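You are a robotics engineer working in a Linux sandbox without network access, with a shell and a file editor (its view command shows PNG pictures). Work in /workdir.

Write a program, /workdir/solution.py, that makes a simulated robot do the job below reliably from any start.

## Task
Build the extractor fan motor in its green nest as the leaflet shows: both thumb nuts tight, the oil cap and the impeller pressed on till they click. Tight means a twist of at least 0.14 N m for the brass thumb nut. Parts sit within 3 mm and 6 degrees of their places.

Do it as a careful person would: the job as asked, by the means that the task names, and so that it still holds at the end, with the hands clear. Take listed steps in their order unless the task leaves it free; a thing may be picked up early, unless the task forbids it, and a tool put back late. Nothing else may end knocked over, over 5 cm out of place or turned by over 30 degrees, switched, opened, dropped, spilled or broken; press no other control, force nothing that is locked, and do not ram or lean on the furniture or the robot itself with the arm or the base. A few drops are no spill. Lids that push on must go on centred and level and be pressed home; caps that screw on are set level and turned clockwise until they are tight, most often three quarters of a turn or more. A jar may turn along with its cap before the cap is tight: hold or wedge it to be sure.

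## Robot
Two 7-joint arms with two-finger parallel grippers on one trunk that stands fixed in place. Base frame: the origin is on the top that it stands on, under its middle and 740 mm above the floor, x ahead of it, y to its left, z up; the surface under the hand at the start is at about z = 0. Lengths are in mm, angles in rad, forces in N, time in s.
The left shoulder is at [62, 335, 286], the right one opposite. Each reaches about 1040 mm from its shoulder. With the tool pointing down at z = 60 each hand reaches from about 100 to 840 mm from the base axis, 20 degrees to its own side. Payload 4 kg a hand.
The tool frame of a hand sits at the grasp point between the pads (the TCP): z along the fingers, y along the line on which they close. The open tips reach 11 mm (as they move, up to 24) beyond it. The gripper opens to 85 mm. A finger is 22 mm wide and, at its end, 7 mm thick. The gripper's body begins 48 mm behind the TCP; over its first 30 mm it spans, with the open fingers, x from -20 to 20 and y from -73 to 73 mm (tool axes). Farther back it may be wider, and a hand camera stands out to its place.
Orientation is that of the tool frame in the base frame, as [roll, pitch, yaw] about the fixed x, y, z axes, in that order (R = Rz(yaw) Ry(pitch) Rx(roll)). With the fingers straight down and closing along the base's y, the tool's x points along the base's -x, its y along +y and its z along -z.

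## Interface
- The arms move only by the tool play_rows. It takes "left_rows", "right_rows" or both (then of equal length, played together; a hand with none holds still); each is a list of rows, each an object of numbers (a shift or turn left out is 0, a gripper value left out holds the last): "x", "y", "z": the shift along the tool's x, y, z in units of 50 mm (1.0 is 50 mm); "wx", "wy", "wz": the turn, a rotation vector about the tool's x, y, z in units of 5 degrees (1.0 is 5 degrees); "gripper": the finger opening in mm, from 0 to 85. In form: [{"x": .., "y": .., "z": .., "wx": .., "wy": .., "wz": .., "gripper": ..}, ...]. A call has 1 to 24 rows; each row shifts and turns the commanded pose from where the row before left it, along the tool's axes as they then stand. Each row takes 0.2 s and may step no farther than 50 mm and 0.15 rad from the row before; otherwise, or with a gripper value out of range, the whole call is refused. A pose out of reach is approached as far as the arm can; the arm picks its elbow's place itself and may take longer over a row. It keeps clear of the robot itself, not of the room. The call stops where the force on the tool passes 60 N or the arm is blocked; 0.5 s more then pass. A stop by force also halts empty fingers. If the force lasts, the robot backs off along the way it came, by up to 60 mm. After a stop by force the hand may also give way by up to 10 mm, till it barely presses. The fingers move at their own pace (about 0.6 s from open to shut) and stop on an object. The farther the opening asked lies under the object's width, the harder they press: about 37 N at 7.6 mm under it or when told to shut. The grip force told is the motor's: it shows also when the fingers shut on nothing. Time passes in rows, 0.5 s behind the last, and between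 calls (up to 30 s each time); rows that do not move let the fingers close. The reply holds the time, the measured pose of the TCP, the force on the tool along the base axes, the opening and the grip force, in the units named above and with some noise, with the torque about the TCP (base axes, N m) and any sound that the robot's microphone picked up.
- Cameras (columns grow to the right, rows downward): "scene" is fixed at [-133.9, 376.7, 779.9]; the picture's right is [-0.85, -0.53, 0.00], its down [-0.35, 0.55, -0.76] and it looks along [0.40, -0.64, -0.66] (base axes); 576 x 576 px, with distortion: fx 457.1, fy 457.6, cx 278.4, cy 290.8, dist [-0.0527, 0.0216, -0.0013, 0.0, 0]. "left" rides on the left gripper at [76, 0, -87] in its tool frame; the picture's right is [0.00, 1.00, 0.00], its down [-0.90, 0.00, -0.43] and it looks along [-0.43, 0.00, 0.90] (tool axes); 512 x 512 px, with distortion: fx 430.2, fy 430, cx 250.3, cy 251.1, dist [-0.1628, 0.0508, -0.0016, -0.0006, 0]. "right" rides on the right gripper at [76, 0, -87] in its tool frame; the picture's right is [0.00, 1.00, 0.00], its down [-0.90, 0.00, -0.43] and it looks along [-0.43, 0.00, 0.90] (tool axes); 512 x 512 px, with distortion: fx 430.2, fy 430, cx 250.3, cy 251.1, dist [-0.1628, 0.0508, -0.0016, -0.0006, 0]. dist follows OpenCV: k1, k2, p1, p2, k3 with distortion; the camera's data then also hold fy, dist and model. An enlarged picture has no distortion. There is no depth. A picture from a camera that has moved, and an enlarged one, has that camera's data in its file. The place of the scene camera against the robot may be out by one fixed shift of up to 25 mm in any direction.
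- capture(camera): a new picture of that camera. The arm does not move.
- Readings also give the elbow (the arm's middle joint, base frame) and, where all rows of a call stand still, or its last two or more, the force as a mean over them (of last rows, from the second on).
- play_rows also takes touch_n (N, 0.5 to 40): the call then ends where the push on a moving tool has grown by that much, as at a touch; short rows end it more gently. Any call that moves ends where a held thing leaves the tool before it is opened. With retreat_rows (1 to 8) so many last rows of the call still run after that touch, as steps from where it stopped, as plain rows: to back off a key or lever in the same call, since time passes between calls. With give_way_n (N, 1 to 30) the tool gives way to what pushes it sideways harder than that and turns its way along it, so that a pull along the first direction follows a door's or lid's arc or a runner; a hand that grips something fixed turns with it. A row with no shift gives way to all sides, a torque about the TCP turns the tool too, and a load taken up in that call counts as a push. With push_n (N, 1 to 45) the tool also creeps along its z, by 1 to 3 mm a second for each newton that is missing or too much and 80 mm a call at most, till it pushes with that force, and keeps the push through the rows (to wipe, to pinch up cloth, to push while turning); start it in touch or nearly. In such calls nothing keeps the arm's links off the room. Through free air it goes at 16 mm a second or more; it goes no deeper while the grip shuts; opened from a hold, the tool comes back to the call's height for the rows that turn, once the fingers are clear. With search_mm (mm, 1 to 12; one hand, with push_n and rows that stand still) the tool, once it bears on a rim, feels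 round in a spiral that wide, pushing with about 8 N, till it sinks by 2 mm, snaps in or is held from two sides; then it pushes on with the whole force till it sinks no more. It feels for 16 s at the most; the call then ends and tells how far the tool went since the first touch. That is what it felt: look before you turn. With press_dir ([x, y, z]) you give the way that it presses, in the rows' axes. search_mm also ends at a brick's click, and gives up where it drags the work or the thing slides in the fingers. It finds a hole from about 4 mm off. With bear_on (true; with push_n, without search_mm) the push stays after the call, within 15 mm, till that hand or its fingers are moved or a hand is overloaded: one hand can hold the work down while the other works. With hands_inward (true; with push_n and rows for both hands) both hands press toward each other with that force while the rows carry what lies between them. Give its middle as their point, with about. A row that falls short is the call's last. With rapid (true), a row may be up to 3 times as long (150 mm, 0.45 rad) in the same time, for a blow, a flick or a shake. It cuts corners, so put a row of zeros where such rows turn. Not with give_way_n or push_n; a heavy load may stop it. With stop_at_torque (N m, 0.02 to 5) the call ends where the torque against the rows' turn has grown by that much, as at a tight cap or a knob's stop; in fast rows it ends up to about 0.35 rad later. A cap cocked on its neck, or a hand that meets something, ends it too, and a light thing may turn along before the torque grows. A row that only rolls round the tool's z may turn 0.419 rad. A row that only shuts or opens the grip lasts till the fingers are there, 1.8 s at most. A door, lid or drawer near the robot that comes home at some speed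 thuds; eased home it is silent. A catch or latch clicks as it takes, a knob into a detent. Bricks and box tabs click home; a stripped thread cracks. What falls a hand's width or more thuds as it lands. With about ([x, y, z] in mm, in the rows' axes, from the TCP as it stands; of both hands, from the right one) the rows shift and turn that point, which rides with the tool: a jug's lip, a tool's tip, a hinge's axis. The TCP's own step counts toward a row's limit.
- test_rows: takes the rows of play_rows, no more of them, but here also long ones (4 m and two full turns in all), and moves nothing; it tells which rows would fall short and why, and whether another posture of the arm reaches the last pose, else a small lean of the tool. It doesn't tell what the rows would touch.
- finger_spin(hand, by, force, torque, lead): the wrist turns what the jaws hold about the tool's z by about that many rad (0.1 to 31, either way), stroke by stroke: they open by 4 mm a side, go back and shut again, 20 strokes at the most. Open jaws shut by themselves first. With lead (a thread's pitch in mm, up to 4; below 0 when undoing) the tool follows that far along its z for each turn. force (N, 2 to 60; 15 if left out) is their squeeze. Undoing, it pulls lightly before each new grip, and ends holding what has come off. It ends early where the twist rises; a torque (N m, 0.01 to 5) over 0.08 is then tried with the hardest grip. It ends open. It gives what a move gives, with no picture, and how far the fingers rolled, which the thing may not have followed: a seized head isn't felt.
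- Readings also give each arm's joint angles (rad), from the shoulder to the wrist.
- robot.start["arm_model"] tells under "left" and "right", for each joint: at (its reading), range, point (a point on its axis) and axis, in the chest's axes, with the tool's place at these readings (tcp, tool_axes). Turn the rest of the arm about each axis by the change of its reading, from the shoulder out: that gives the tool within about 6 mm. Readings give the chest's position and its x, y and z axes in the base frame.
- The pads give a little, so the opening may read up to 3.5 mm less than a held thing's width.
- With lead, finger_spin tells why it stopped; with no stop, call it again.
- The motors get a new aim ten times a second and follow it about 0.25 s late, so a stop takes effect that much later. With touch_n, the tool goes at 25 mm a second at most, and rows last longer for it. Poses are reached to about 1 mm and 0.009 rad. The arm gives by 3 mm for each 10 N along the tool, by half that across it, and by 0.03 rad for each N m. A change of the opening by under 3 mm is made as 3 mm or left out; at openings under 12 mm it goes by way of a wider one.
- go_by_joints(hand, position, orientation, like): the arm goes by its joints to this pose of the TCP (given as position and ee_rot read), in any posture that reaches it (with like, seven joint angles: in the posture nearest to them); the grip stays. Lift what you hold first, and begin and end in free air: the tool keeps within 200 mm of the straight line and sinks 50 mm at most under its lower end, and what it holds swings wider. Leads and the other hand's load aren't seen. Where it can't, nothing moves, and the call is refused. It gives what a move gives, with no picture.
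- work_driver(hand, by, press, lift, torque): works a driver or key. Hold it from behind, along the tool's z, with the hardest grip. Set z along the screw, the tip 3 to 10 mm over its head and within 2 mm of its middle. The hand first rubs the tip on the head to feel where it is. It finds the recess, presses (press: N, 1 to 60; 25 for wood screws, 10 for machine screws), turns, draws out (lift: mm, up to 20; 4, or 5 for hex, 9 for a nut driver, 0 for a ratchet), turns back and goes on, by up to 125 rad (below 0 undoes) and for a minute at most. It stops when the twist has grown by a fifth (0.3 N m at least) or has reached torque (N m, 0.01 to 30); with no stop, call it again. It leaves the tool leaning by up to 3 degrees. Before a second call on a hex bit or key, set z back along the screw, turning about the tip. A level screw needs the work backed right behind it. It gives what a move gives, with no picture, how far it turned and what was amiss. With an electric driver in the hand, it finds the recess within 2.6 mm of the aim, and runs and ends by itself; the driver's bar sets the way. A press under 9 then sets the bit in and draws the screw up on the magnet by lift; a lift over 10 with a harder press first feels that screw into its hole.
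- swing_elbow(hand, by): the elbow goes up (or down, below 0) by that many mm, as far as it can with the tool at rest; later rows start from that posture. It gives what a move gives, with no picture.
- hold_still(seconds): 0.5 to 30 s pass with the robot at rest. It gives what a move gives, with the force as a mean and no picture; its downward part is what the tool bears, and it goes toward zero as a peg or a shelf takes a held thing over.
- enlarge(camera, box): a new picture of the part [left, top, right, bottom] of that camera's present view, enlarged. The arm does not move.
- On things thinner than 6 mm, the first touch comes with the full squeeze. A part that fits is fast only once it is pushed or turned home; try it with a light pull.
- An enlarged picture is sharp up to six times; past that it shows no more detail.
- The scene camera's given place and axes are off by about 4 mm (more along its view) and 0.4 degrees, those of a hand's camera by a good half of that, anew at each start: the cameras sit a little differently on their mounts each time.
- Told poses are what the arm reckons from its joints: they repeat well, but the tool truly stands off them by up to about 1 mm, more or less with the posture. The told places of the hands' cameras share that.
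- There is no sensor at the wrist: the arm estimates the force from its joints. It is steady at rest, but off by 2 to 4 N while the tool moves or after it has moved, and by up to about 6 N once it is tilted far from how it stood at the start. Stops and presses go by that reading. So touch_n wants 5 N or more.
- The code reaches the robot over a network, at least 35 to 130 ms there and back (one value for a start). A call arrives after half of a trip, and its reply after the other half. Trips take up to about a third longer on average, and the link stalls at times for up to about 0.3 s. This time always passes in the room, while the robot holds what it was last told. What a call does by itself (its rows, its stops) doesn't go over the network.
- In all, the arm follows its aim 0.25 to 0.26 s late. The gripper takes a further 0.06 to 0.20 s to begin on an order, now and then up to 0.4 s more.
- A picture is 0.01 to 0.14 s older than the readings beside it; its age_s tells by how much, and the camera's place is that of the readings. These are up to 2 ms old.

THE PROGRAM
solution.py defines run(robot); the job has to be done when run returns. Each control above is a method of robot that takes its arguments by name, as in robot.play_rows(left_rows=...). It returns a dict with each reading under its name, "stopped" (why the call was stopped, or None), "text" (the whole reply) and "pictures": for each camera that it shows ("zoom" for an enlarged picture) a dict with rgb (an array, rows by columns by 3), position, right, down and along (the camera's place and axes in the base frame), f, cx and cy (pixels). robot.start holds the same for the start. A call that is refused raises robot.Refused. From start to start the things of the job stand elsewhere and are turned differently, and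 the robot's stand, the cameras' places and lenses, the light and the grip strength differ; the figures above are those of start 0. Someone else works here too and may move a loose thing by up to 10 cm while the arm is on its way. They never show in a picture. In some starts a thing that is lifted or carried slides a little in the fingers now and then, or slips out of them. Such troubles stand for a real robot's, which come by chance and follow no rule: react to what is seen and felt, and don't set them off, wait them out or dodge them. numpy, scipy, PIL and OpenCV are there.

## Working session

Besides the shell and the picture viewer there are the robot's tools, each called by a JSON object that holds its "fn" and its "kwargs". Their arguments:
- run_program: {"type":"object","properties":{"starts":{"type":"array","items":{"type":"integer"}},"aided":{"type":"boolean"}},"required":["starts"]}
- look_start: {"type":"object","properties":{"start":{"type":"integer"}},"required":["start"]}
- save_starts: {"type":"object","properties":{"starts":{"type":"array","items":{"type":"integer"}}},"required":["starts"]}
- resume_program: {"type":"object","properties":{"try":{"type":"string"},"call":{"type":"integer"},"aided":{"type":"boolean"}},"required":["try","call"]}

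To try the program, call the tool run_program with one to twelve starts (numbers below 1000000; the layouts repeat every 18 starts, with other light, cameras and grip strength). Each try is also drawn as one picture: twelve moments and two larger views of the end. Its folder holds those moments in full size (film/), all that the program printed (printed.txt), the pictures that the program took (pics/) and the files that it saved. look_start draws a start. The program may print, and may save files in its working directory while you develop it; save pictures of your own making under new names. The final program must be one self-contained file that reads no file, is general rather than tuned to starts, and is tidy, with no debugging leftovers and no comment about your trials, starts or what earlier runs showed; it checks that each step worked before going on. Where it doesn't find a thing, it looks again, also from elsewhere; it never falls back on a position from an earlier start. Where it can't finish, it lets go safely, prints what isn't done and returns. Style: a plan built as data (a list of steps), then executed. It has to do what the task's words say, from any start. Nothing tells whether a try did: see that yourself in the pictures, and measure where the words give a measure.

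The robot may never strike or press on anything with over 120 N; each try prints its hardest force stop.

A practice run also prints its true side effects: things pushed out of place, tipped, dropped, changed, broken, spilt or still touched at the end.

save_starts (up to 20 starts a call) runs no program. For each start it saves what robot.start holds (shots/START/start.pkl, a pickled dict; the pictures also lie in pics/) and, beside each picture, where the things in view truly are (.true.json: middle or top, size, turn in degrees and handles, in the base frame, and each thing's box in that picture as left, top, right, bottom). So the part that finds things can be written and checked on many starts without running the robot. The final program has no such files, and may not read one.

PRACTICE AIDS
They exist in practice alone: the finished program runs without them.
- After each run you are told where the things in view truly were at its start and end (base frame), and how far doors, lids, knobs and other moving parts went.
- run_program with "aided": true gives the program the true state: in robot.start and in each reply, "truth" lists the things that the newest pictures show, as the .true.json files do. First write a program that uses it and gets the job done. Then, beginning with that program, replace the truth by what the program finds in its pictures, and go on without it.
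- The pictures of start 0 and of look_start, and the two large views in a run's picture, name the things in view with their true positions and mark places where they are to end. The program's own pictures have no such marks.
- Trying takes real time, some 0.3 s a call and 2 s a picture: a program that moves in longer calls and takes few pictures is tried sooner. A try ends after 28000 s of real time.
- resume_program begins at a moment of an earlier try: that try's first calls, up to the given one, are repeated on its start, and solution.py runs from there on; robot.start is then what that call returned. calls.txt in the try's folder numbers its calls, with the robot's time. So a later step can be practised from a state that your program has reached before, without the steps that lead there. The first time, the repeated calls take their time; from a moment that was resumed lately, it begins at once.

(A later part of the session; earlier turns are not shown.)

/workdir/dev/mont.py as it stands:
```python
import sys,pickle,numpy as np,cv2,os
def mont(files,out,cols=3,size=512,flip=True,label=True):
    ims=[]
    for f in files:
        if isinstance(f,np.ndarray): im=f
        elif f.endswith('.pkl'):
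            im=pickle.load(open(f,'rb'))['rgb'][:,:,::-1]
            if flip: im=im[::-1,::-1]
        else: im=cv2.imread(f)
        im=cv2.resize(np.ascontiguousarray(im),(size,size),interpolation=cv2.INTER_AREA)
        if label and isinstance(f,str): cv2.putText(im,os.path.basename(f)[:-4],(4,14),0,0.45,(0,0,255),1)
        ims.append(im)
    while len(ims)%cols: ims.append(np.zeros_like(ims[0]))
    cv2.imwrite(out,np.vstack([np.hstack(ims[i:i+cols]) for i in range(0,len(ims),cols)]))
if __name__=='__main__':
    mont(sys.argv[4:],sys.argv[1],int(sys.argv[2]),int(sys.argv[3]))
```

View /workdir/tmp/m.png

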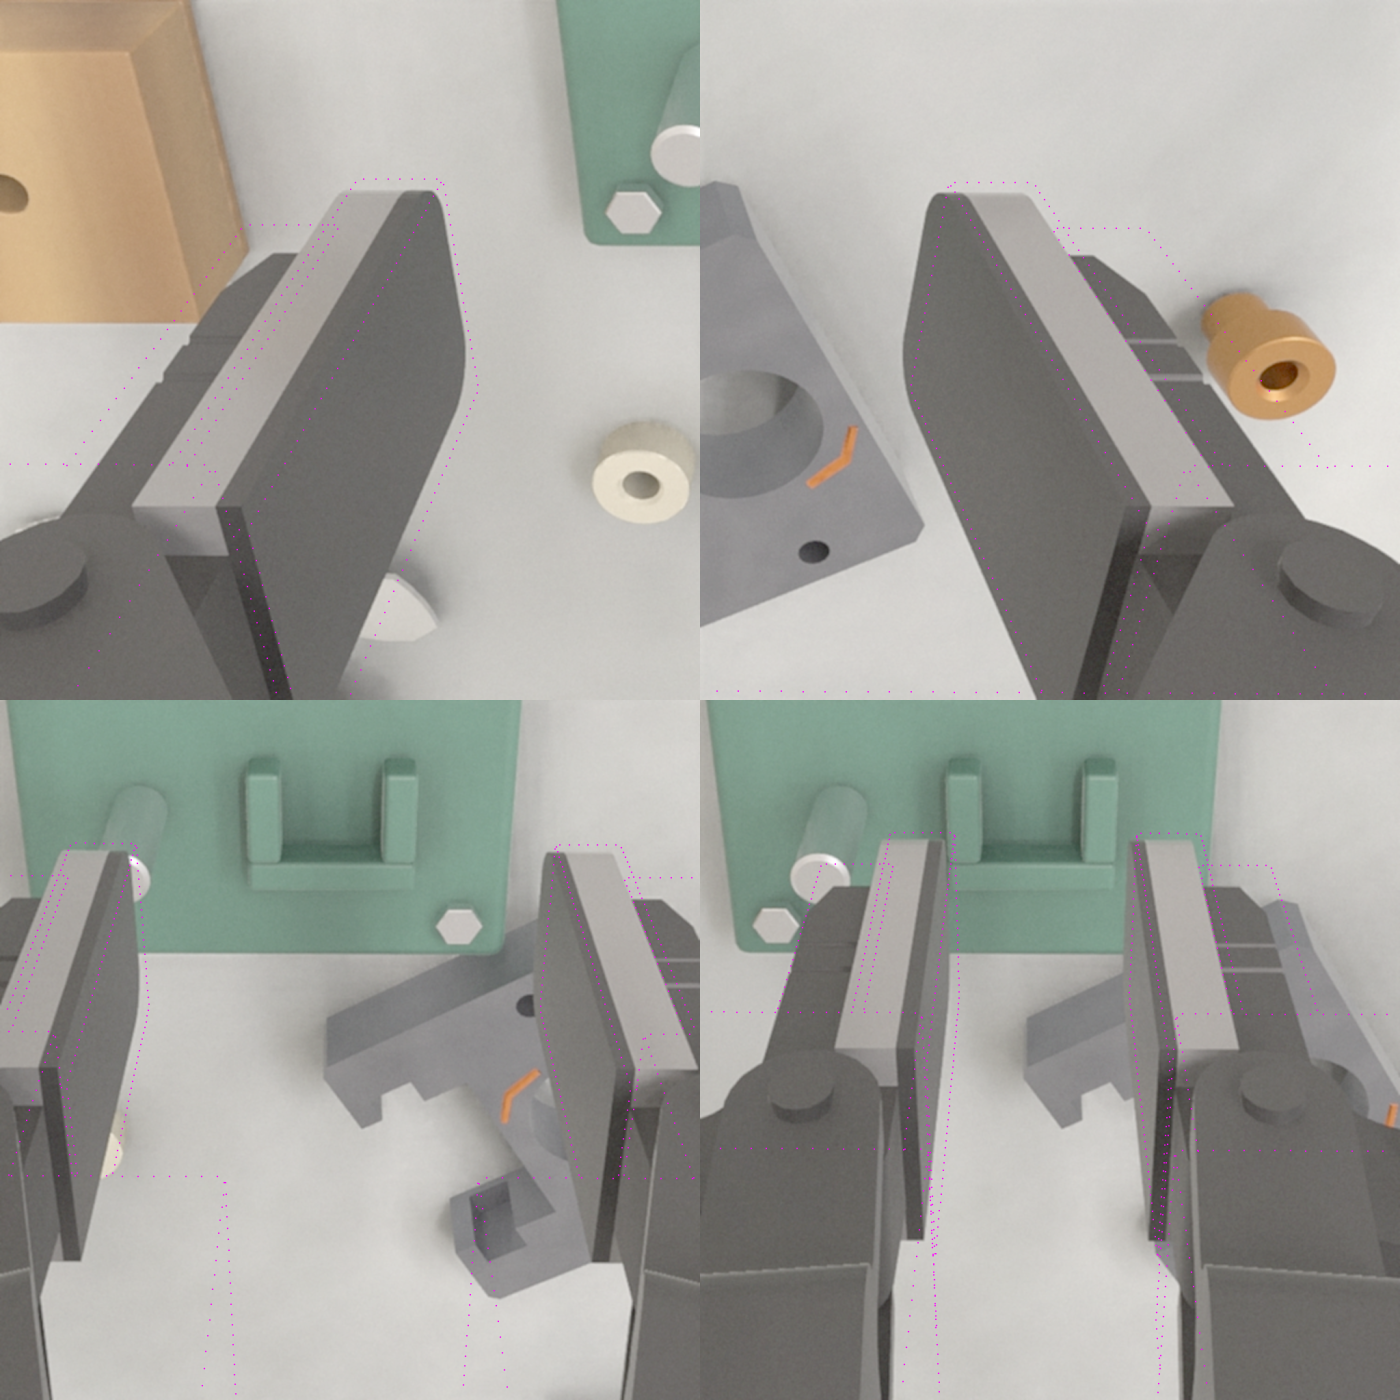

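```bash
cd /workdir; ls; wc -l src/*.py dev/*.py; cat src/00_head.py src/10_geometry.py
```

```text
dev
pics
runs
shots
solution.py
src
start0
tmp
   10 src/00_head.py
  225 src/10_geometry.py
  106 src/20_parts.py
  160 src/30_vision.py
   14 dev/e1.py
   17 dev/e2.py
   20 dev/e3.py
   26 dev/e4.py
   26 dev/e5.py
   26 dev/e6.py
   11 dev/lib.py
   16 dev/mont.py
   14 dev/sf1.py
   19 dev/sf2.py
   21 dev/sf3.py
   27 dev/sf4.py
  141 dev/shapefit.py
    9 dev/t1.py
  140 dev/xlib.py
 1028 total
"""Builds the extractor fan motor in its green nest, step by step as the leaflet shows."""
import math
from dataclasses import dataclass
from functools import cached_property, lru_cache

import cv2
import numpy as np
from scipy.spatial.transform import Rotation


# ---------------------------------------------------------------- geometry

UP = np.array([0.0, 0.0, 1.0])


def unit(v):
    v = np.asarray(v, float)
    return v / np.maximum(np.linalg.norm(v, axis=-1, keepdims=True), 1e-9)


def wrap(angle, period=2 * math.pi):
    return (angle + period / 2) % period - period / 2


def turn(vector):
    return Rotation.from_rotvec(vector).as_matrix()


def turn_of(matrix):
    return Rotation.from_matrix(matrix).as_rotvec()


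def about_y(angle):
    c, s = math.cos(angle), math.sin(angle)
    return np.array([[c, 0, s], [0, 1, 0], [-s, 0, c]])


def about_z(angle):
    c, s = math.cos(angle), math.sin(angle)
    return np.array([[c, -s, 0], [s, c, 0], [0, 0, 1]])


def swing(a, b):
    """The shortest turn that takes direction a to direction b."""
    axis = np.cross(a, b)
    if np.linalg.norm(axis) < 1e-6 and np.dot(a, b) < 0:
        axis = np.cross(a, [1.0, 0.3, 0.1])
    return turn(unit(axis) * math.acos(np.clip(np.dot(a, b), -1, 1)))


class Pose:
    """A place p (mm) and axes R."""

    def __init__(self, p=(0, 0, 0), R=None):
        self.p = np.array(p, float)
        self.R = np.eye(3) if R is None else R

    def __matmul__(self, other):
        return Pose(self.R @ other.p + self.p, self.R @ other.R)

    def __call__(self, points):
        return np.asarray(points, float) @ self.R.T + self.p

    def inverse(self):
        return Pose(-self.R.T @ self.p, self.R.T)

    def shifted(self, by):
        return Pose(self.p + by, self.R)

    def raised(self, by):
        return self.shifted(UP * by)

    @property
    def yaw(self):
        level = swing(self.R[:, 2], UP) @ self.R
        return math.atan2(level[1, 0], level[0, 0])

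    @property
    def tilt(self):
        return math.acos(np.clip(self.R[2, 2], -1, 1))


def standing(x, y, z=0.0, yaw=0.0):
    return Pose((x, y, z), about_z(yaw))


# ---------------------------------------------------------------- solids

def line_samples(a, b, pitch):
    a, b = np.array(a, float), np.array(b, float)
    n = max(1, round(np.linalg.norm(b - a) / pitch))
    share = (np.arange(n) + 0.5)[:, None] / n
    return np.hstack([a + share * (b - a), np.tile(unit(b - a), (n, 1))])


class Region:
    """A flat figure with a quick test for points well inside it."""

    def __init__(self, outline):
        self.outline = np.array(outline, float)
        self.grain = max(0.04, np.ptp(self.outline, axis=0).max() / 1500)
        self.origin = self.outline.min(0) - 3 * self.grain

    @cached_property
    def mask(self):
        corners = (self.outline - self.origin) / self.grain
        mask = np.zeros(corners.max(0).astype(int)[::-1] + 5, np.uint8)
        cv2.fillPoly(mask, [np.round(corners * 16).astype(np.int32)], 1, shift=4)
        return cv2.erode(mask, np.ones((5, 5), np.uint8)) > 0

    def holds(self, a, b):
        i = np.clip((a - self.origin[0]) / self.grain + 0.5, 0, self.mask.shape[1] - 1)
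        j = np.clip((b - self.origin[1]) / self.grain + 0.5, 0, self.mask.shape[0] - 1)
        return self.mask[j.astype(int), i.astype(int)]


class Lathe:
    """A turned solid, given by its (radius, height) profile; plain lists corners that show no edge."""

    def __init__(self, profile, x=0.0, y=0.0, plain=()):
        self.profile, self.centre, self.plain = np.array(profile, float), np.array([x, y, 0.0]), plain
        r, z = self.profile.T
        self.low = self.centre + [-r.max(), -r.max(), z.min()]
        self.high = self.centre + [r.max(), r.max(), z.max()]
        self.region = Region(np.where(self.profile[:, :1] == 0, self.profile - [1, 0], self.profile))

    def holds(self, points):
        d = points - self.centre
        return self.region.holds(np.hypot(d[:, 0], d[:, 1]), d[:, 2])

    def edges(self, pitch):
        found = []
        for k, (r, z) in enumerate(self.profile):
            if r > 0 and k not in self.plain:
                a = np.linspace(0, 2 * math.pi, max(8, round(2 * math.pi * r / pitch)), endpoint=False)
                c, s = np.cos(a), np.sin(a)
                found.append(np.column_stack([r * c, r * s, z + 0 * a, -s, c, 0 * a]) + [*self.centre, 0, 0, 0])
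        return found

    def outlines(self, eye, pitch):
        """The lines along which the round walls turn away from the eye."""
        found = []
        d = eye - self.centre
        for (r, z0), (r1, z1) in zip(self.profile, self.profile[1:]):
            if r > 0 and r == r1 and z1 > z0 and math.hypot(d[0], d[1]) > 1.2 * r:
                for side in (-1, 1):
                    a = math.atan2(d[1], d[0]) + side * math.acos(r / math.hypot(d[0], d[1]))
                    foot = self.centre + [r * math.cos(a), r * math.sin(a), 0]
                    found.append(line_samples(foot + UP * z0, foot + UP * z1, pitch))
        return found


class Prism:
    """A flat outline drawn up from z0 to z1."""

    def __init__(self, outline, z0, z1, uprights=True):
        self.region, self.uprights = Region(outline), uprights
        self.low = np.append(self.region.outline.min(0), z0)
        self.high = np.append(self.region.outline.max(0), z1)

    def holds(self, points):
        between = (points[:, 2] > self.low[2] + 0.08) & (points[:, 2] < self.high[2] - 0.08)
        return between & self.region.holds(points[:, 0], points[:, 1])

    def edges(self, pitch):
        found, corners = [], self.region.outline
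        for a, b in zip(corners, np.roll(corners, -1, 0)):
            found += [line_samples([*a, z], [*b, z], pitch) for z in (self.low[2], self.high[2])]
            if self.uprights:
                found.append(line_samples([*a, self.low[2]], [*a, self.high[2]], pitch))
        return found

    def outlines(self, eye, pitch):
        return []


def box(x0, x1, y0, y1, z0, z1, uprights=True):
    return Prism([(x0, y0), (x1, y0), (x1, y1), (x0, y1)], z0, z1, uprights)


def mirrored(half):
    """A whole outline from its half at x > 0."""
    return list(half) + [(-x, y) for x, y in half[::-1]]


class Shape:
    """Solids less hollows. It knows which of its edges an eye can see.

    lines are further edges; cores are solids that hide things but show no edges.
    """

    def __init__(self, solids, hollows=(), lines=(), cores=(), pitch=1.0):
        self.solids, self.hollows, self.lines, self.pitch = list(solids), list(hollows), lines, pitch
        self.bulk = self.solids + list(cores)
        ends = np.reshape(lines, (-1, 3))
        self.low = np.vstack([s.low for s in self.bulk] + [ends]).min(0)
        self.high = np.vstack([s.high for s in self.bulk] + [ends]).max(0)
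        self.middle = (self.low + self.high) / 2

    def holds(self, points):
        inside = np.zeros(len(points), bool)
        for solid in self.bulk:
            inside |= solid.holds(points)
        for hollow in self.hollows:
            inside &= ~hollow.holds(points)
        return inside

    @cached_property
    def edges(self):
        found = [e for s in self.solids + self.hollows for e in s.edges(self.pitch)]
        return np.vstack(found + [line_samples(a, b, self.pitch) for a, b in self.lines])

    def samples(self, eye):
        """Rows of (point, direction) on the edges and outlines, hidden ones too."""
        return np.vstack([self.edges] + [e for s in self.solids for e in s.outlines(eye, self.pitch)])

    def hides(self, points, eye):
        rays = eye - points
        length = np.linalg.norm(rays, axis=1)
        rays = rays / length[:, None] + 1e-9
        hidden = np.zeros(len(points), bool)
        for solid in self.bulk:
            a, b = (solid.low - points) / rays, (solid.high - points) / rays
            enter = np.maximum(np.minimum(a, b).max(1), 0.3)
            leave = np.minimum(np.maximum(a, b).min(1), length)
            hit = np.flatnonzero((leave > enter) & ~hidden)
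            if len(hit):
                steps = np.linspace(0.01, 0.98, 14) ** 1.5
                t = enter[hit, None] + steps * (leave - enter)[hit, None]
                probes = (points[hit, None] + t[..., None] * rays[hit, None]).reshape(-1, 3)
                inside = solid.holds(probes)
                for hollow in self.hollows:
                    inside &= ~hollow.holds(probes)
                hidden[hit] = inside.reshape(len(hit), -1).any(1)
        return hidden
```

```bash
cd /workdir; cat src/20_parts.py src/30_vision.py
```

```text
# ---------------------------------------------------------------- the parts
# Each part's origin lies at its foot, on its axis. The nest's x runs along the studs, its y toward the posts.

STUD_X, STUD_TOP, SHAFT_TOP = 32.0, 71.0, 95.0


def nest_shape():
    solids = [box(-67.3, 67.3, -34.4, 59.4, 0.8, 7.6, uprights=False)]
    pocket = [(22.3, -15.1), (46.1, -15.1), (46.1, 15.1), (22.3, 15.1),
              (22.3, 9.7), (40.6, 9.7), (40.6, -9.7), (22.3, -9.7)]
    bolt = [(4.45 * math.sin(k * math.pi / 3), 4.45 * math.cos(k * math.pi / 3)) for k in range(6)]
    for side in (-1, 1):
        solids.append(Lathe([(0, 9), (5, 9), (5, 33.7), (4.2, 34.5), (0, 34.5)], side * 33, 36))
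        solids.append(Prism([(side * x, y) for x, y in pocket], 9, 16.5))
        solids += [Prism(np.add(bolt, (side * 58, y)), 9, 11.7) for y in (-25, 50)]
    return Shape(solids, pitch=1.8)


def bracket_shape():
    solids = [Lathe([(6.3, 3), (8.8, 3), (8.8, 11.5), (7.3, 11.5), (6.3, 10.5)])]
    for side in (-1, 1):
        solids += [box(side * 8.5, side * 39.6, -8.95, 8.95, 0, 8.8),
                   Lathe([(0, 8.8), (6.95, 8.8), (6.95, 24.7), (6.2, 25.5), (0, 25.5)], side * STUD_X),
                   Lathe([(0, 25.5), (2.4, 25.5), (2.4, 69.7), (1.55, STUD_TOP), (0, STUD_TOP)], side * STUD_X)]
    return Shape(solids, cores=[box(-9, 9, -8.95, 8.95, 0, 3)], pitch=1.2)


def core_shape():
    half = [(36.9, -20), (39, -17.9), (39, 42.9), (36.9, 45), (21, 45),
            (21, 39.9), (26.9, 39.9), (26.9, 30), (21, 30), (21, 20)]
    holes = [Lathe([(0, -0.4), (r, -0.4), (r, 0), (r, 16), (r, 16.4), (0, 16.4)], x, plain=(1, 4))
             for r, x in ((14.45, 0), (2.75, STUD_X), (2.75, -STUD_X))]
    return Shape([Prism(mirrored(half), 0, 16)], holes, pitch=1.5)


def coil_shape():
    solids = []
    for side in (-1, 1):
        solids += [box(side * 18.2, side * 19.9, -12.8, 12.8, 0, 33.8),
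                   box(side * 19.9, side * 26.3, -4.3, 4.3, 10.4, 23.2),
                   box(side * 18.8, side * 19.3, 12.8, 24, 14.4, 19.4)]
    return Shape(solids, cores=[box(-17, 17, -12, 12, 6, 28), box(-17, 17, -8, 8, 2, 32)], pitch=1.2)


def rotor_shape():
    return Shape([Lathe([(0, 0), (2, 0), (3, 1), (3, 17), (0, 17)], plain=(1, 3)),
                  Lathe([(0, 17), (11.5, 17), (13, 18.6), (13, 20), (13.8, 20), (13.8, 36), (13, 36),
                         (13, 37.4), (11.5, 39), (0, 39)], plain=(3, 6)),
                  Lathe([(0, 39), (3, 39), (3, 93.9), (2, SHAFT_TOP), (0, SHAFT_TOP)])])


def bridge_shape():
    solids = [Lathe([(6.3, 14), (11.8, 14), (11.8, 27), (7.3, 27), (6.3, 26)])]
    for side in (-1, 1):
        solids += [Lathe([(2.9, 0), (7.85, 0), (7.85, 19), (2.9, 19)], side * STUD_X),
                   box(side * 9, side * 28, -6.4, 6.4, 12, 18, uprights=False)]
    return Shape(solids)


def impeller_shape():
    blade = np.array([(7.3, -3.4, 1.6), (22.1, -10.4, 1.6), (32.1, -14, 1.8), (40.6, -9, 4), (42, 0, 6.4),
                      (40.7, 10, 9), (32.7, 14.6, 10.8), (24.3, 12.4, 11.6), (7.2, 3.9, 10.9)])
    blades = [blade @ about_z(k * 2 * math.pi / 5).T for k in range(5)]
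    hub = Lathe([(0, 0), (9, 0), (9, 12.3), (9, 22.2), (7.5, 23.7), (0, 23.7)], plain=(1,))
    return Shape([hub], lines=[pair for b in blades for pair in zip(b, b[1:])])


def ring_shape(*profile):
    return Shape([Lathe(profile)], pitch=0.7)


NEST = nest_shape()
SHAPES = {
    'bracket': bracket_shape(), 'core': core_shape(), 'coil': coil_shape(), 'rotor': rotor_shape(),
    'bridge': bridge_shape(), 'impeller': impeller_shape(),
    'bush': ring_shape((3.25, 0), (5.1, 0), (6.05, 1), (6.05, 8.8), (8.95, 8.8), (8.95, 16.4), (8.65, 16.7), (4.45, 16.7), (3.25, 15.5)),
    'spacer': ring_shape((3.3, 0), (5.7, 0), (6, 0.3), (6, 9.7), (5.7, 10), (4.15, 10), (3.3, 9.2)),
    'felt': ring_shape((3.4, 0), (8.5, 0), (8.8, 0.3), (8.8, 7.5), (8.5, 7.8), (4.25, 7.8), (3.4, 7)),
    'nut': ring_shape((2.6, 0), (6, 0), (6, 8), (10, 8), (10, 19.3), (9.4, 19.9), (3.1, 19.9), (2.6, 19.4)),
    'cap': ring_shape((3.6, 0), (12.4, 0), (12.4, 18.45), (12.1, 18.75), (3.9, 18.75), (3.6, 18.45)),
}


# ---------------------------------------------------------------- the gripper, in tool axes

def tip_reach(opening):
    """How far the finger tips stand out beyond the TCP."""
    return 24.3 - 57.15 + math.sqrt(57.15 ** 2 - (opening / 2 - 5.9) ** 2)


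def finger_blocks(opening):
    """(x0, x1, y0, y1, z0, z1) of the pad, its back, the knuckle and the links of the finger at +y."""
    y, z = opening / 2, tip_reach(opening)
    return [(-11, 11, y, y + 7, z - 37.5, z), (-11, 11, y + 6, y + 13.5, z - 45, z - 6.5),
            (-17.5, 17.5, y, y + 18, z - 56, z - 39), (-13.5, 13.5, y + 14, y + 33, z - 62, z - 43),
            (-20, 20, min(y, 8), max(y + 33, 62), -80, z - 56)]


def both_sides(blocks):
    return blocks + [(x0, x1, -y1, -y0, z0, z1) for x0, x1, y0, y1, z0, z1 in blocks]


@lru_cache(maxsize=64)
def fingers_shape(opening, margin=0.0):
    grown = np.array(both_sides(finger_blocks(opening))) + margin * np.array([-1, 1, -1, 1, -1, 1])
    return Shape([box(*b) for b in grown])
# ---------------------------------------------------------------- seeing

class View:
    """One picture with its camera. covers lists the (shape, pose) pairs that stand in the way."""

    def __init__(self, picture, mount=Pose(), covers=()):
        u, _, v = np.linalg.svd(np.column_stack([picture[k] for k in ('right', 'down', 'along')]))
        self.camera = Pose(picture['position'], u @ v) @ mount
        self.f, self.centre = picture['f'], np.array([picture['cx'], picture['cy']])
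        self.rgb, self.covers = picture['rgb'], list(covers)
        self.size = np.array(self.rgb.shape[1::-1])

    @cached_property
    def light(self):
        return cv2.GaussianBlur(np.log(self.rgb.astype(np.float32) + 20), (0, 0), 0.8)

    def project(self, points):
        local = (points - self.camera.p) @ self.camera.R
        return self.centre + self.f * local[..., :2] / np.maximum(local[..., 2:], 1)

    def shows(self, points, border=4):
        pixels = self.project(points)
        return ((pixels > border) & (pixels < self.size - 1 - border)).all(-1)

    def ground(self, pixel, z=0.0):
        """Where the ray through a pixel meets the height z."""
        ray = self.camera.R @ np.append((np.asarray(pixel) - self.centre) / self.f, 1)
        return self.camera.p + ray * (z - self.camera.p[2]) / min(ray[2], -1e-3)

    def pixel_size(self, point):
        return (point - self.camera.p) @ self.camera.R[:, 2] / self.f

    def visible(self, bodies, covers=()):
        """The edge points of some (shape, pose) pairs that the picture should show, and their directions."""
        points, directions = [], []
        for shape, pose in bodies:
            samples = shape.samples(pose.inverse()(self.camera.p))
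            points.append(pose(samples[:, :3]))
            directions.append(samples[:, 3:] @ pose.R.T)
        points, directions = np.vstack(points), np.vstack(directions)
        keep = np.flatnonzero(self.shows(points))
        for shape, pose in [*bodies, *covers, *self.covers]:
            local = pose.inverse()
            inside = local(points[keep])
            keep = keep[~shape.hides(inside, local(self.camera.p)) & ~shape.holds(inside)]
        return points[keep], directions[keep]

    def normals(self, points, directions):
        pixels = self.project(points)
        along = unit(self.project(points + 0.1 * directions) - pixels)
        return pixels, np.column_stack([-along[:, 1], along[:, 0]])

    def nearest_edges(self, points, directions, reach):
        """For each model point: how far across (px) the picture's edge lies, how sure that is, and the normal."""
        pixels, normals = self.normals(points, directions)
        along = normals[:, ::-1] * [1, -1]
        steps = np.arange(-int(2.5 * reach + 3), int(2.5 * reach + 3) + 1.0)
        strips = []
        for k in (-2, 0, 2):
            grid = (pixels[:, None] + steps[:, None] * normals[:, None] + k * along[:, None]).astype(np.float32)
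            strips.append(cv2.remap(self.light, grid, None, cv2.INTER_LINEAR, borderMode=cv2.BORDER_REPLICATE))
        profile = sum(strips) / 3
        slope = np.linalg.norm(profile[:, 2:] - profile[:, :-2], axis=2)
        lengthwise = np.linalg.norm(strips[2] - strips[0], axis=2)[:, 2:-2] / 2
        before, here, after = slope[:, :-2], slope[:, 1:-1], slope[:, 2:]
        peak = (here > before) & (here >= after)
        where = steps[2:-2] + peak * 0.5 * (before - after) / np.where(peak, before - 2 * here + after, 1)
        strength = here ** 2 / (here ** 2 + 0.06 ** 2 + (3 * lengthwise) ** 2)
        weight = peak * strength * np.exp(-where ** 2 / (2 * reach ** 2))
        total = weight.sum(1)
        return (weight * where).sum(1) / (total + 1e-9), weight.max(1), normals

    def lock(self, points, directions, span):
        """The shift in the picture (px, up to span mm) that best lays the model's edges on the picture's."""
        size = self.pixel_size(points.mean(0))
        shrink = max(1.0, 0.3 / size)
        light = cv2.resize(self.light, None, fx=1 / shrink, fy=1 / shrink, interpolation=cv2.INTER_AREA)
        field = cv2.GaussianBlur(edge_field(light), (0, 0), 0.8)
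        pixels, normals = self.normals(points, directions)
        pixels = (pixels + 0.5) / shrink - 0.5
        r = int(span / size / shrink) + 1
        field = cv2.copyMakeBorder(field, r, r + 2, r, r + 2, cv2.BORDER_CONSTANT)
        pattern = np.zeros((light.shape[0] + 2, light.shape[1] + 2, 2), np.float32)
        i, j = np.round(pixels).astype(int).T
        np.add.at(pattern, (j, i), doubled(normals))
        scores = cv2.matchTemplate(field, pattern, cv2.TM_CCORR)
        return (np.array(cv2.minMaxLoc(scores)[3]) - r) * shrink


def doubled(normals):
    """Directions as vectors of twice their angle, so that opposite ones are alike."""
    x, y = normals[..., 0], normals[..., 1]
    return np.stack([x * x - y * y, 2 * x * y], -1)


def edge_field(light):
    """Per pixel: the doubled direction of the edge there, of length 0 (none) to 1 (clear)."""
    dx, dy = (cv2.Sobel(light, cv2.CV_32F, *order, scale=0.25) for order in ((1, 0), (0, 1)))
    xx, yy, xy = (dx * dx).sum(2), (dy * dy).sum(2), (dx * dy).sum(2)
    return np.dstack([xx - yy, 2 * xy]) / (xx + yy + 0.07 ** 2)[..., None]


@dataclass
class Fit:
    pose: Pose
    score: float


def fit(bodies, pose, views, slack, tilt, spin, covers=(), span=0.0, pivot=None):
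    """Lays a model on the edges in the views, starting from pose and kept near it.

    bodies is a shape, or (shape, pose) pairs that move as one. slack (mm along the base axes),
    tilt and spin (rad) tell how far off the start may be; span (mm) first searches that far sideways.
    The score is the share of the model's edges that the pictures show.
    """
    bodies = [(bodies, Pose())] if isinstance(bodies, Shape) else bodies
    pivot = bodies[0][0].middle if pivot is None else np.array(pivot, float)
    stiffness = np.diag(1 / np.array([*np.broadcast_to(slack, 3), tilt, tilt, spin], float) ** 2)
    start = pose

    def edges():
        found = [(v, *v.visible([(s, pose @ p) for s, p in bodies], covers)) for v in views]
        local = pose.inverse()
        return [(v, local(points), directions @ pose.R) for v, points, directions in found if len(points) > 15]

    def step(rows):
        moved = np.append(pose(pivot) - start(pivot), turn_of(pose.R @ start.R.T))
        matrix, pull = stiffness.copy(), -stiffness @ moved
        for view, points, normals, offsets, weights in rows:
            local = (points - view.camera.p) @ view.camera.R
            across = np.column_stack([normals, -(normals * local[:, :2]).sum(1) / local[:, 2]])
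            across = across @ view.camera.R.T * view.f / local[:, 2:]
            jacobian = np.hstack([across, np.cross(points - pose(pivot), across)])
            matrix += jacobian.T @ (jacobian * weights[:, None])
            pull += jacobian.T @ (weights * offsets)
        change = np.linalg.solve(matrix, pull)
        R = turn(change[3:]) @ pose.R
        return Pose(pose(pivot) + change[:3] - R @ pivot, R)

    seen = edges()
    if not seen:
        return Fit(pose, 0.0)
    if span:
        view, points, directions = max(seen, key=lambda s: len(s[1]))
        shift = view.lock(pose(points), directions @ pose.R.T, span)
        for _ in range(2):
            wanted = shift + view.project(start(pivot)) - view.project(pose(pivot))
            pose = step([(view, np.tile(pose(pivot), (2, 1)), np.eye(2), wanted, np.full(2, 100.0))])
    for reaches in ((4, 4, 3, 3, 2), (2, 1.5, 1.5, 1, 1, 1)):
        seen = edges()
        for reach in reaches:
            rows = []
            for view, points, directions in seen:
                wide = max(1.0, reach * min(1.0, 0.25 / view.pixel_size(pose(pivot))))
                offsets, sure, normals = view.nearest_edges(pose(points), directions @ pose.R.T, wide)
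                weights = sure / (sure + 0.3) * min(1, 250 / len(points)) / (0.5 + wide ** 2)
                rows.append((view, pose(points), normals, offsets, weights))
            pose = step(rows)
    sure = [view.nearest_edges(pose(points), directions @ pose.R.T, 1.3)[1] for view, points, directions in seen]
    return Fit(pose, float(np.concatenate(sure).mean()) if sure else 0.0)
```

```bash
cd /workdir; cat dev/lib.py dev/xlib.py dev/t1.py dev/e6.py
```

```text
import sys,pickle,json,glob,time,os
for _f in sorted(glob.glob('/workdir/src/*.py')): exec(compile(open(_f).read(),_f,'exec'))
from mont import mont
np.set_printoptions(precision=2,suppress=True,linewidth=200)
def load(f): return pickle.load(open(f,'rb'))
def over(view,bodies,covers=(),z=1,col=(255,0,255),im=None):
    if im is None: im=cv2.resize(np.ascontiguousarray(view.rgb[:,:,::-1]),None,fx=z,fy=z,interpolation=cv2.INTER_CUBIC)
    pts,_=view.visible(bodies,covers)
    for u in (view.project(pts)+.5)*z-.5:
        i,j=int(round(u[0])),int(round(u[1])); im[j:j+1+(z>1),i:i+1+(z>1)]=col
    return im
import numpy as np, cv2, pickle, math, time
from scipy.spatial.transform import Rotation as Rot

def rpy(v): return Rot.from_euler('xyz', v).as_matrix()
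def Rz(a): return Rot.from_euler('z', a).as_matrix()
def Ry(a): return Rot.from_euler('y', a).as_matrix()
def Rx(a): return Rot.from_euler('x', a).as_matrix()
DOWN = np.diag([-1., 1., -1.])
CAM = np.array([76., 0, -87.])
CAM_AX = np.array([[0,1,0],[-0.9022,0,-0.4313],[-0.4313,0,0.9022]]).T

class X:
    def __init__(s, robot):
        s.r = robot; s.last = robot.start; s.n = 0
    def pose(s, h):
        return np.array(s.last[h+'_position']), rpy(s.last[h+'_ee_rot'])
    def upd(s, rep):
        s.last = {**s.last, **rep}; return rep
    def move(s, h, p, R=None, g=None, step=45, **kw):
        p0, R0 = s.pose(h)
        if R is None: R = R0
        p = np.array(p, float)
        rv = Rot.from_matrix(R0.T @ R).as_rotvec()
        n = max(1, int(np.ceil(np.linalg.norm(p-p0)/step)), int(np.ceil(np.linalg.norm(rv)/0.14)))
        rows = []
        for i in range(n):
            Ri = R0 @ Rot.from_rotvec(rv*i/n).as_matrix()
            d = Ri.T @ (p-p0)/n/50; w = np.degrees(rv/n)/5
            row = dict(x=d[0], y=d[1], z=d[2], wx=w[0], wy=w[1], wz=w[2])
            row = {k: float(v) for k, v in row.items()}
            if g is not None: row['gripper'] = g
            rows.append(row)
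        for i in range(0, n, 24):
            rep = s.upd(s.r.play_rows(**{h+'_rows': rows[i:i+24]}, **kw))
            if rep['stopped']: print('stopped', rep['stopped']); break
        return rep
    def save(s, name, pic):
        pickle.dump(pic, open(name+'.pkl', 'wb'))
    def cap(s, cam, name):
        rep = s.r.capture(camera=cam); pic = rep['pictures'][cam]; s.save(name, pic); return pic
    def zoom(s, cam, box, name):
        rep = s.r.enlarge(camera=cam, box=[int(v) for v in box]); pic = rep['pictures']['zoom']; s.save(name, pic); return pic

def project(pic, P):
    P = np.atleast_2d(P) - pic['position']
    x = P @ pic['right']; y = P @ pic['down']; z = P @ pic['along']
    x = x/z; y = y/z
    if 'dist' in pic and pic['dist'] is not None:
        k1,k2,p1,p2,k3 = pic['dist']; r2 = x*x+y*y
        k = 1+k1*r2+k2*r2*r2+k3*r2**3
        x, y = x*k+2*p1*x*y+p2*(r2+2*x*x), y*k+p1*(r2+2*y*y)+2*p2*x*y
    return np.stack([pic['cx']+pic['f']*x, pic['cy']+pic.get('fy', pic['f'])*y], -1)

def look_pose(target, dist, tilt, az):
    """camera at dist from target, tilt from vertical (rad), standing at azimuth az from the target"""
    R = Rz(az - np.pi) @ Ry(-(tilt - np.arcsin(0.4313))) @ DOWN
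    along = R @ CAM_AX[:, 2]
    cam = np.array(target, float) - along*dist
    return cam - R @ CAM, R

def zoom_at(x, h, P, mm, name):
    p, R = x.pose(h)
    A = R @ CAM_AX
    pic = dict(position=p+R@CAM, right=A[:,0], down=A[:,1], along=A[:,2], f=430.2, cx=250.3, cy=251.1)
    u, v = project(pic, P)[0]
    r = mm/2*430/((np.array(P)-pic['position'])@pic['along'])
    return x.zoom(h, [u-r, v-r, u+r, v+r], name)

BASE = dict(left=np.array([60.,330,285.7]), right=np.array([60.,-330,285.7]))
LIM = np.array([3.054,2.199,3.054,2.53,3.054,2.042,3.054])
def ik(h, p, R):
    L1,L2,L3 = 420.8,314.3,309.5
    w = np.array(p)-L3*R[:,2]-BASE[h]
    a1 = math.atan2(w[1],w[0]); r = math.hypot(w[0],w[1])
    c = (r*r+w[2]**2-L1*L1-L2*L2)/(2*L1*L2)
    if abs(c)>1: return None
    q4 = math.acos(c); q2 = math.atan2(r,w[2])-math.atan2(L2*math.sin(q4),L1+L2*c)
    M = (Rz(a1)@Ry(q2+q4)).T@R@Rz(np.pi)
    a5,q6,a7 = Rot.from_matrix(M).as_euler('ZYZ')
    s = 1 if h=='right' else -1
    q = np.array([s*a1,q2,0,q4,-s*a5,q6,-s*a7])
    return q if np.all(np.abs(q)<LIM-0.05) else None
def goj(x,h,p,R):
    q = ik(h,p,R); assert q is not None,(h,p)
    t=time.time()
    rep = x.upd(x.r.go_by_joints(hand=h,position=[float(v) for v in p],orientation=[float(v) for v in Rot.from_matrix(R).as_euler('xyz')],like=[float(v) for v in q]))
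    x.dq=np.round(np.array(rep[h+'_joint angles'])-q,3); x.dt=time.time()-t
    return rep
def visit(x,h,p,R,safe=170):
    p0,R0=x.pose(h)
    if p0[2]<safe-5: x.move(h,[p0[0],p0[1],safe])
    rep=goj(x,h,[p[0],p[1],max(p[2],safe)],R)
    if p[2]<safe: rep=x.move(h,p,R)
    return rep

def rows_for(p0,R0,way,g=None,step=48,ang=0.145):
    rows=[]
    for p,R in way:
        rv = Rot.from_matrix(R0.T @ R).as_rotvec()
        n = max(1, int(np.ceil(np.linalg.norm(p-p0)/step)), int(np.ceil(np.linalg.norm(rv)/ang)))
        for i in range(n):
            Ri = R0 @ Rot.from_rotvec(rv*i/n).as_matrix()
            d = Ri.T @ (p-p0)/n/50; w = np.degrees(rv/n)/5
            row = {k: float(v) for k, v in zip(('x','y','z','wx','wy','wz'),(*d,*w))}
            if g is not None: row['gripper']=g
            rows.append(row)
        p0,R0=np.array(p,float),R
    return rows
def play(x,h,way,g=None,**kw):
    rows=rows_for(*x.pose(h),way,g)
    for i in range(0,len(rows),24):
        rep=x.upd(x.r.play_rows(**{h+'_rows':rows[i:i+24]},**kw))
        if rep['stopped']: print('stopped',rep['stopped']); break
    return rep
def fk(h,q):
    s=1 if h=='right' else -1
    A=Rz(s*q[0])@Ry(q[1]); e=BASE[h]+420.8*A[:,2]
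    A=A@Rz(-s*q[2])@Ry(q[3]); w=e+314.3*A[:,2]
    A=A@Rz(-s*q[4])@Ry(q[5])@Rz(-s*q[6]+np.pi)
    return w+309.5*A[:,2],A
def ikf(h,p,R):
    global LIM
    L=LIM; LIM=LIM+10; q=ik(h,p,R); LIM=L; return q
def trav(x,h,p,R,safe=170,g=None):
    p=np.array(p,float); p0,R0=x.pose(h)
    assert ik(h,p,R) is not None,(h,p)
    a=np.array([p0[0],p0[1],max(p0[2],safe)]); b=np.array([p[0],p[1],max(p[2],safe)])
    qa,qb=ikf(h,a,R0),ikf(h,b,R)
    q7=x.last[h+'_joint angles'][6]; qa[6]+=2*np.pi*round((q7-qa[6])/2/np.pi)
    pts=[fk(h,qa+(qb-qa)*t) for t in np.linspace(0,1,41)]
    n=int(np.ceil(max(max(np.linalg.norm(u[0]-v[0])/47,np.linalg.norm(Rot.from_matrix(u[1].T@v[1]).as_rotvec())/.14) for u,v in zip(pts,pts[1:]))*40))
    way=[fk(h,qa+(qb-qa)*t) for t in np.linspace(0,1,n+1)[1:-1]]+[(b,R)]
    if a[2]>p0[2]+1: way=[(a,R0)]+way
    if b[2]>p[2]: way+=[(p,R)]
    t=time.time(); t0=x.last['t']
    rep=play(x,h,way,g); x.dt=(round(time.time()-t,1),round(rep['t']-t0,1))
    x.err=np.round(np.array(rep[h+'_position'])-p,1)
    x.dq=np.round(np.array(rep[h+'_joint angles'])-ik(h,p,R),2)
    return rep
def grip(x,h,g,n=1): return x.upd(x.r.play_rows(**{h+'_rows':[dict(gripper=g)]*n}))
from lib import *
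HE=Pose([-.49,.07,-5.49],turn(np.array([-.04,-.2,-.2])/100))
ims=[]
for n,w in [('fin85_0',85),('fin85_1',85),('fin45_0',45),('fin20_0',20)]:
    d=load(f'/workdir/runs/008_start0/{n}.pkl'); v=View(d,HE); T=Pose(*d['tool'])
    sh=fingers_shape(d['w'])
    v.rgb=(255*(v.rgb/255.)**.55).astype(np.uint8)
    ims.append(over(v,[(sh,T)],z=2))
mont(ims,'/workdir/tmp/m.png',2,700)
def run(robot):
    x = X(robot)
    trav(x,'left',[300,560,350],Rz(np.pi*1.2)@DOWN)
    P=np.array([326,-156,150.]); R=Rz(np.pi/2)@DOWN
    trav(x,'right',P,R); print(x.last['right_joint angles'],x.last['right_elbow'])
    t=time.time(); r=x.upd(robot.swing_elbow(hand='right',by=200)); print(r['text'][:40],r['stopped'],r['right_joint angles'],r['right_elbow'],time.time()-t,r['right_position'])
    rng=np.random.default_rng(0)
    def row(d): return dict(x=float(d[0]/50),y=float(d[1]/50),z=float(d[2]/50))
    for mode in 'abcde':
        out=[]
        for k in range(6):
            d=rng.normal(size=3); d=d/np.linalg.norm(d)*25
            e=np.array([0,0,{'a':0,'b':2.4,'c':0,'d':6,'e':1.2}[mode]])
            rows=[row(d),row(-d-e)]+([row(e)] if mode!='a' else [])
            if mode=='e': rows=[row(d),row(-d-e),row(e*0),row(e)]
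            r=x.upd(robot.play_rows(right_rows=rows)); out.append(np.array(r['right_position'])-P)
        print(mode,np.round(np.mean(out,0),2),np.round(np.std(out,0),2),r['right_ee_rot'],r['right_joint angles'][2])
    for k in range(6):
        r=x.upd(robot.play_rows(right_rows=[row([0,0,5])],touch_n=6)); print(np.round(np.array(r['right_position'])-P,1),end=' ')
    print()
    for g in (85,45,20):
        r=grip(x,'right',g)
        for k,b in enumerate([[0,260,180,440],[332,260,512,440]] if g==85 else [[140,240,372,472]]):
            pic=x.zoom('right',b,f'fin{g}_{k}'); pic['tool']=x.pose('right'); pic['w']=r['right_grip_width']; x.save(f'fin{g}_{k}',pic)
    for k,b in enumerate([[0,260,180,440],[332,260,512,440]]):
        pic=x.zoom('left',b,f'lfin85_{k}'); pic['tool']=x.pose('left'); pic['w']=x.last['left_grip_width']; x.save(f'lfin85_{k}',pic)
```

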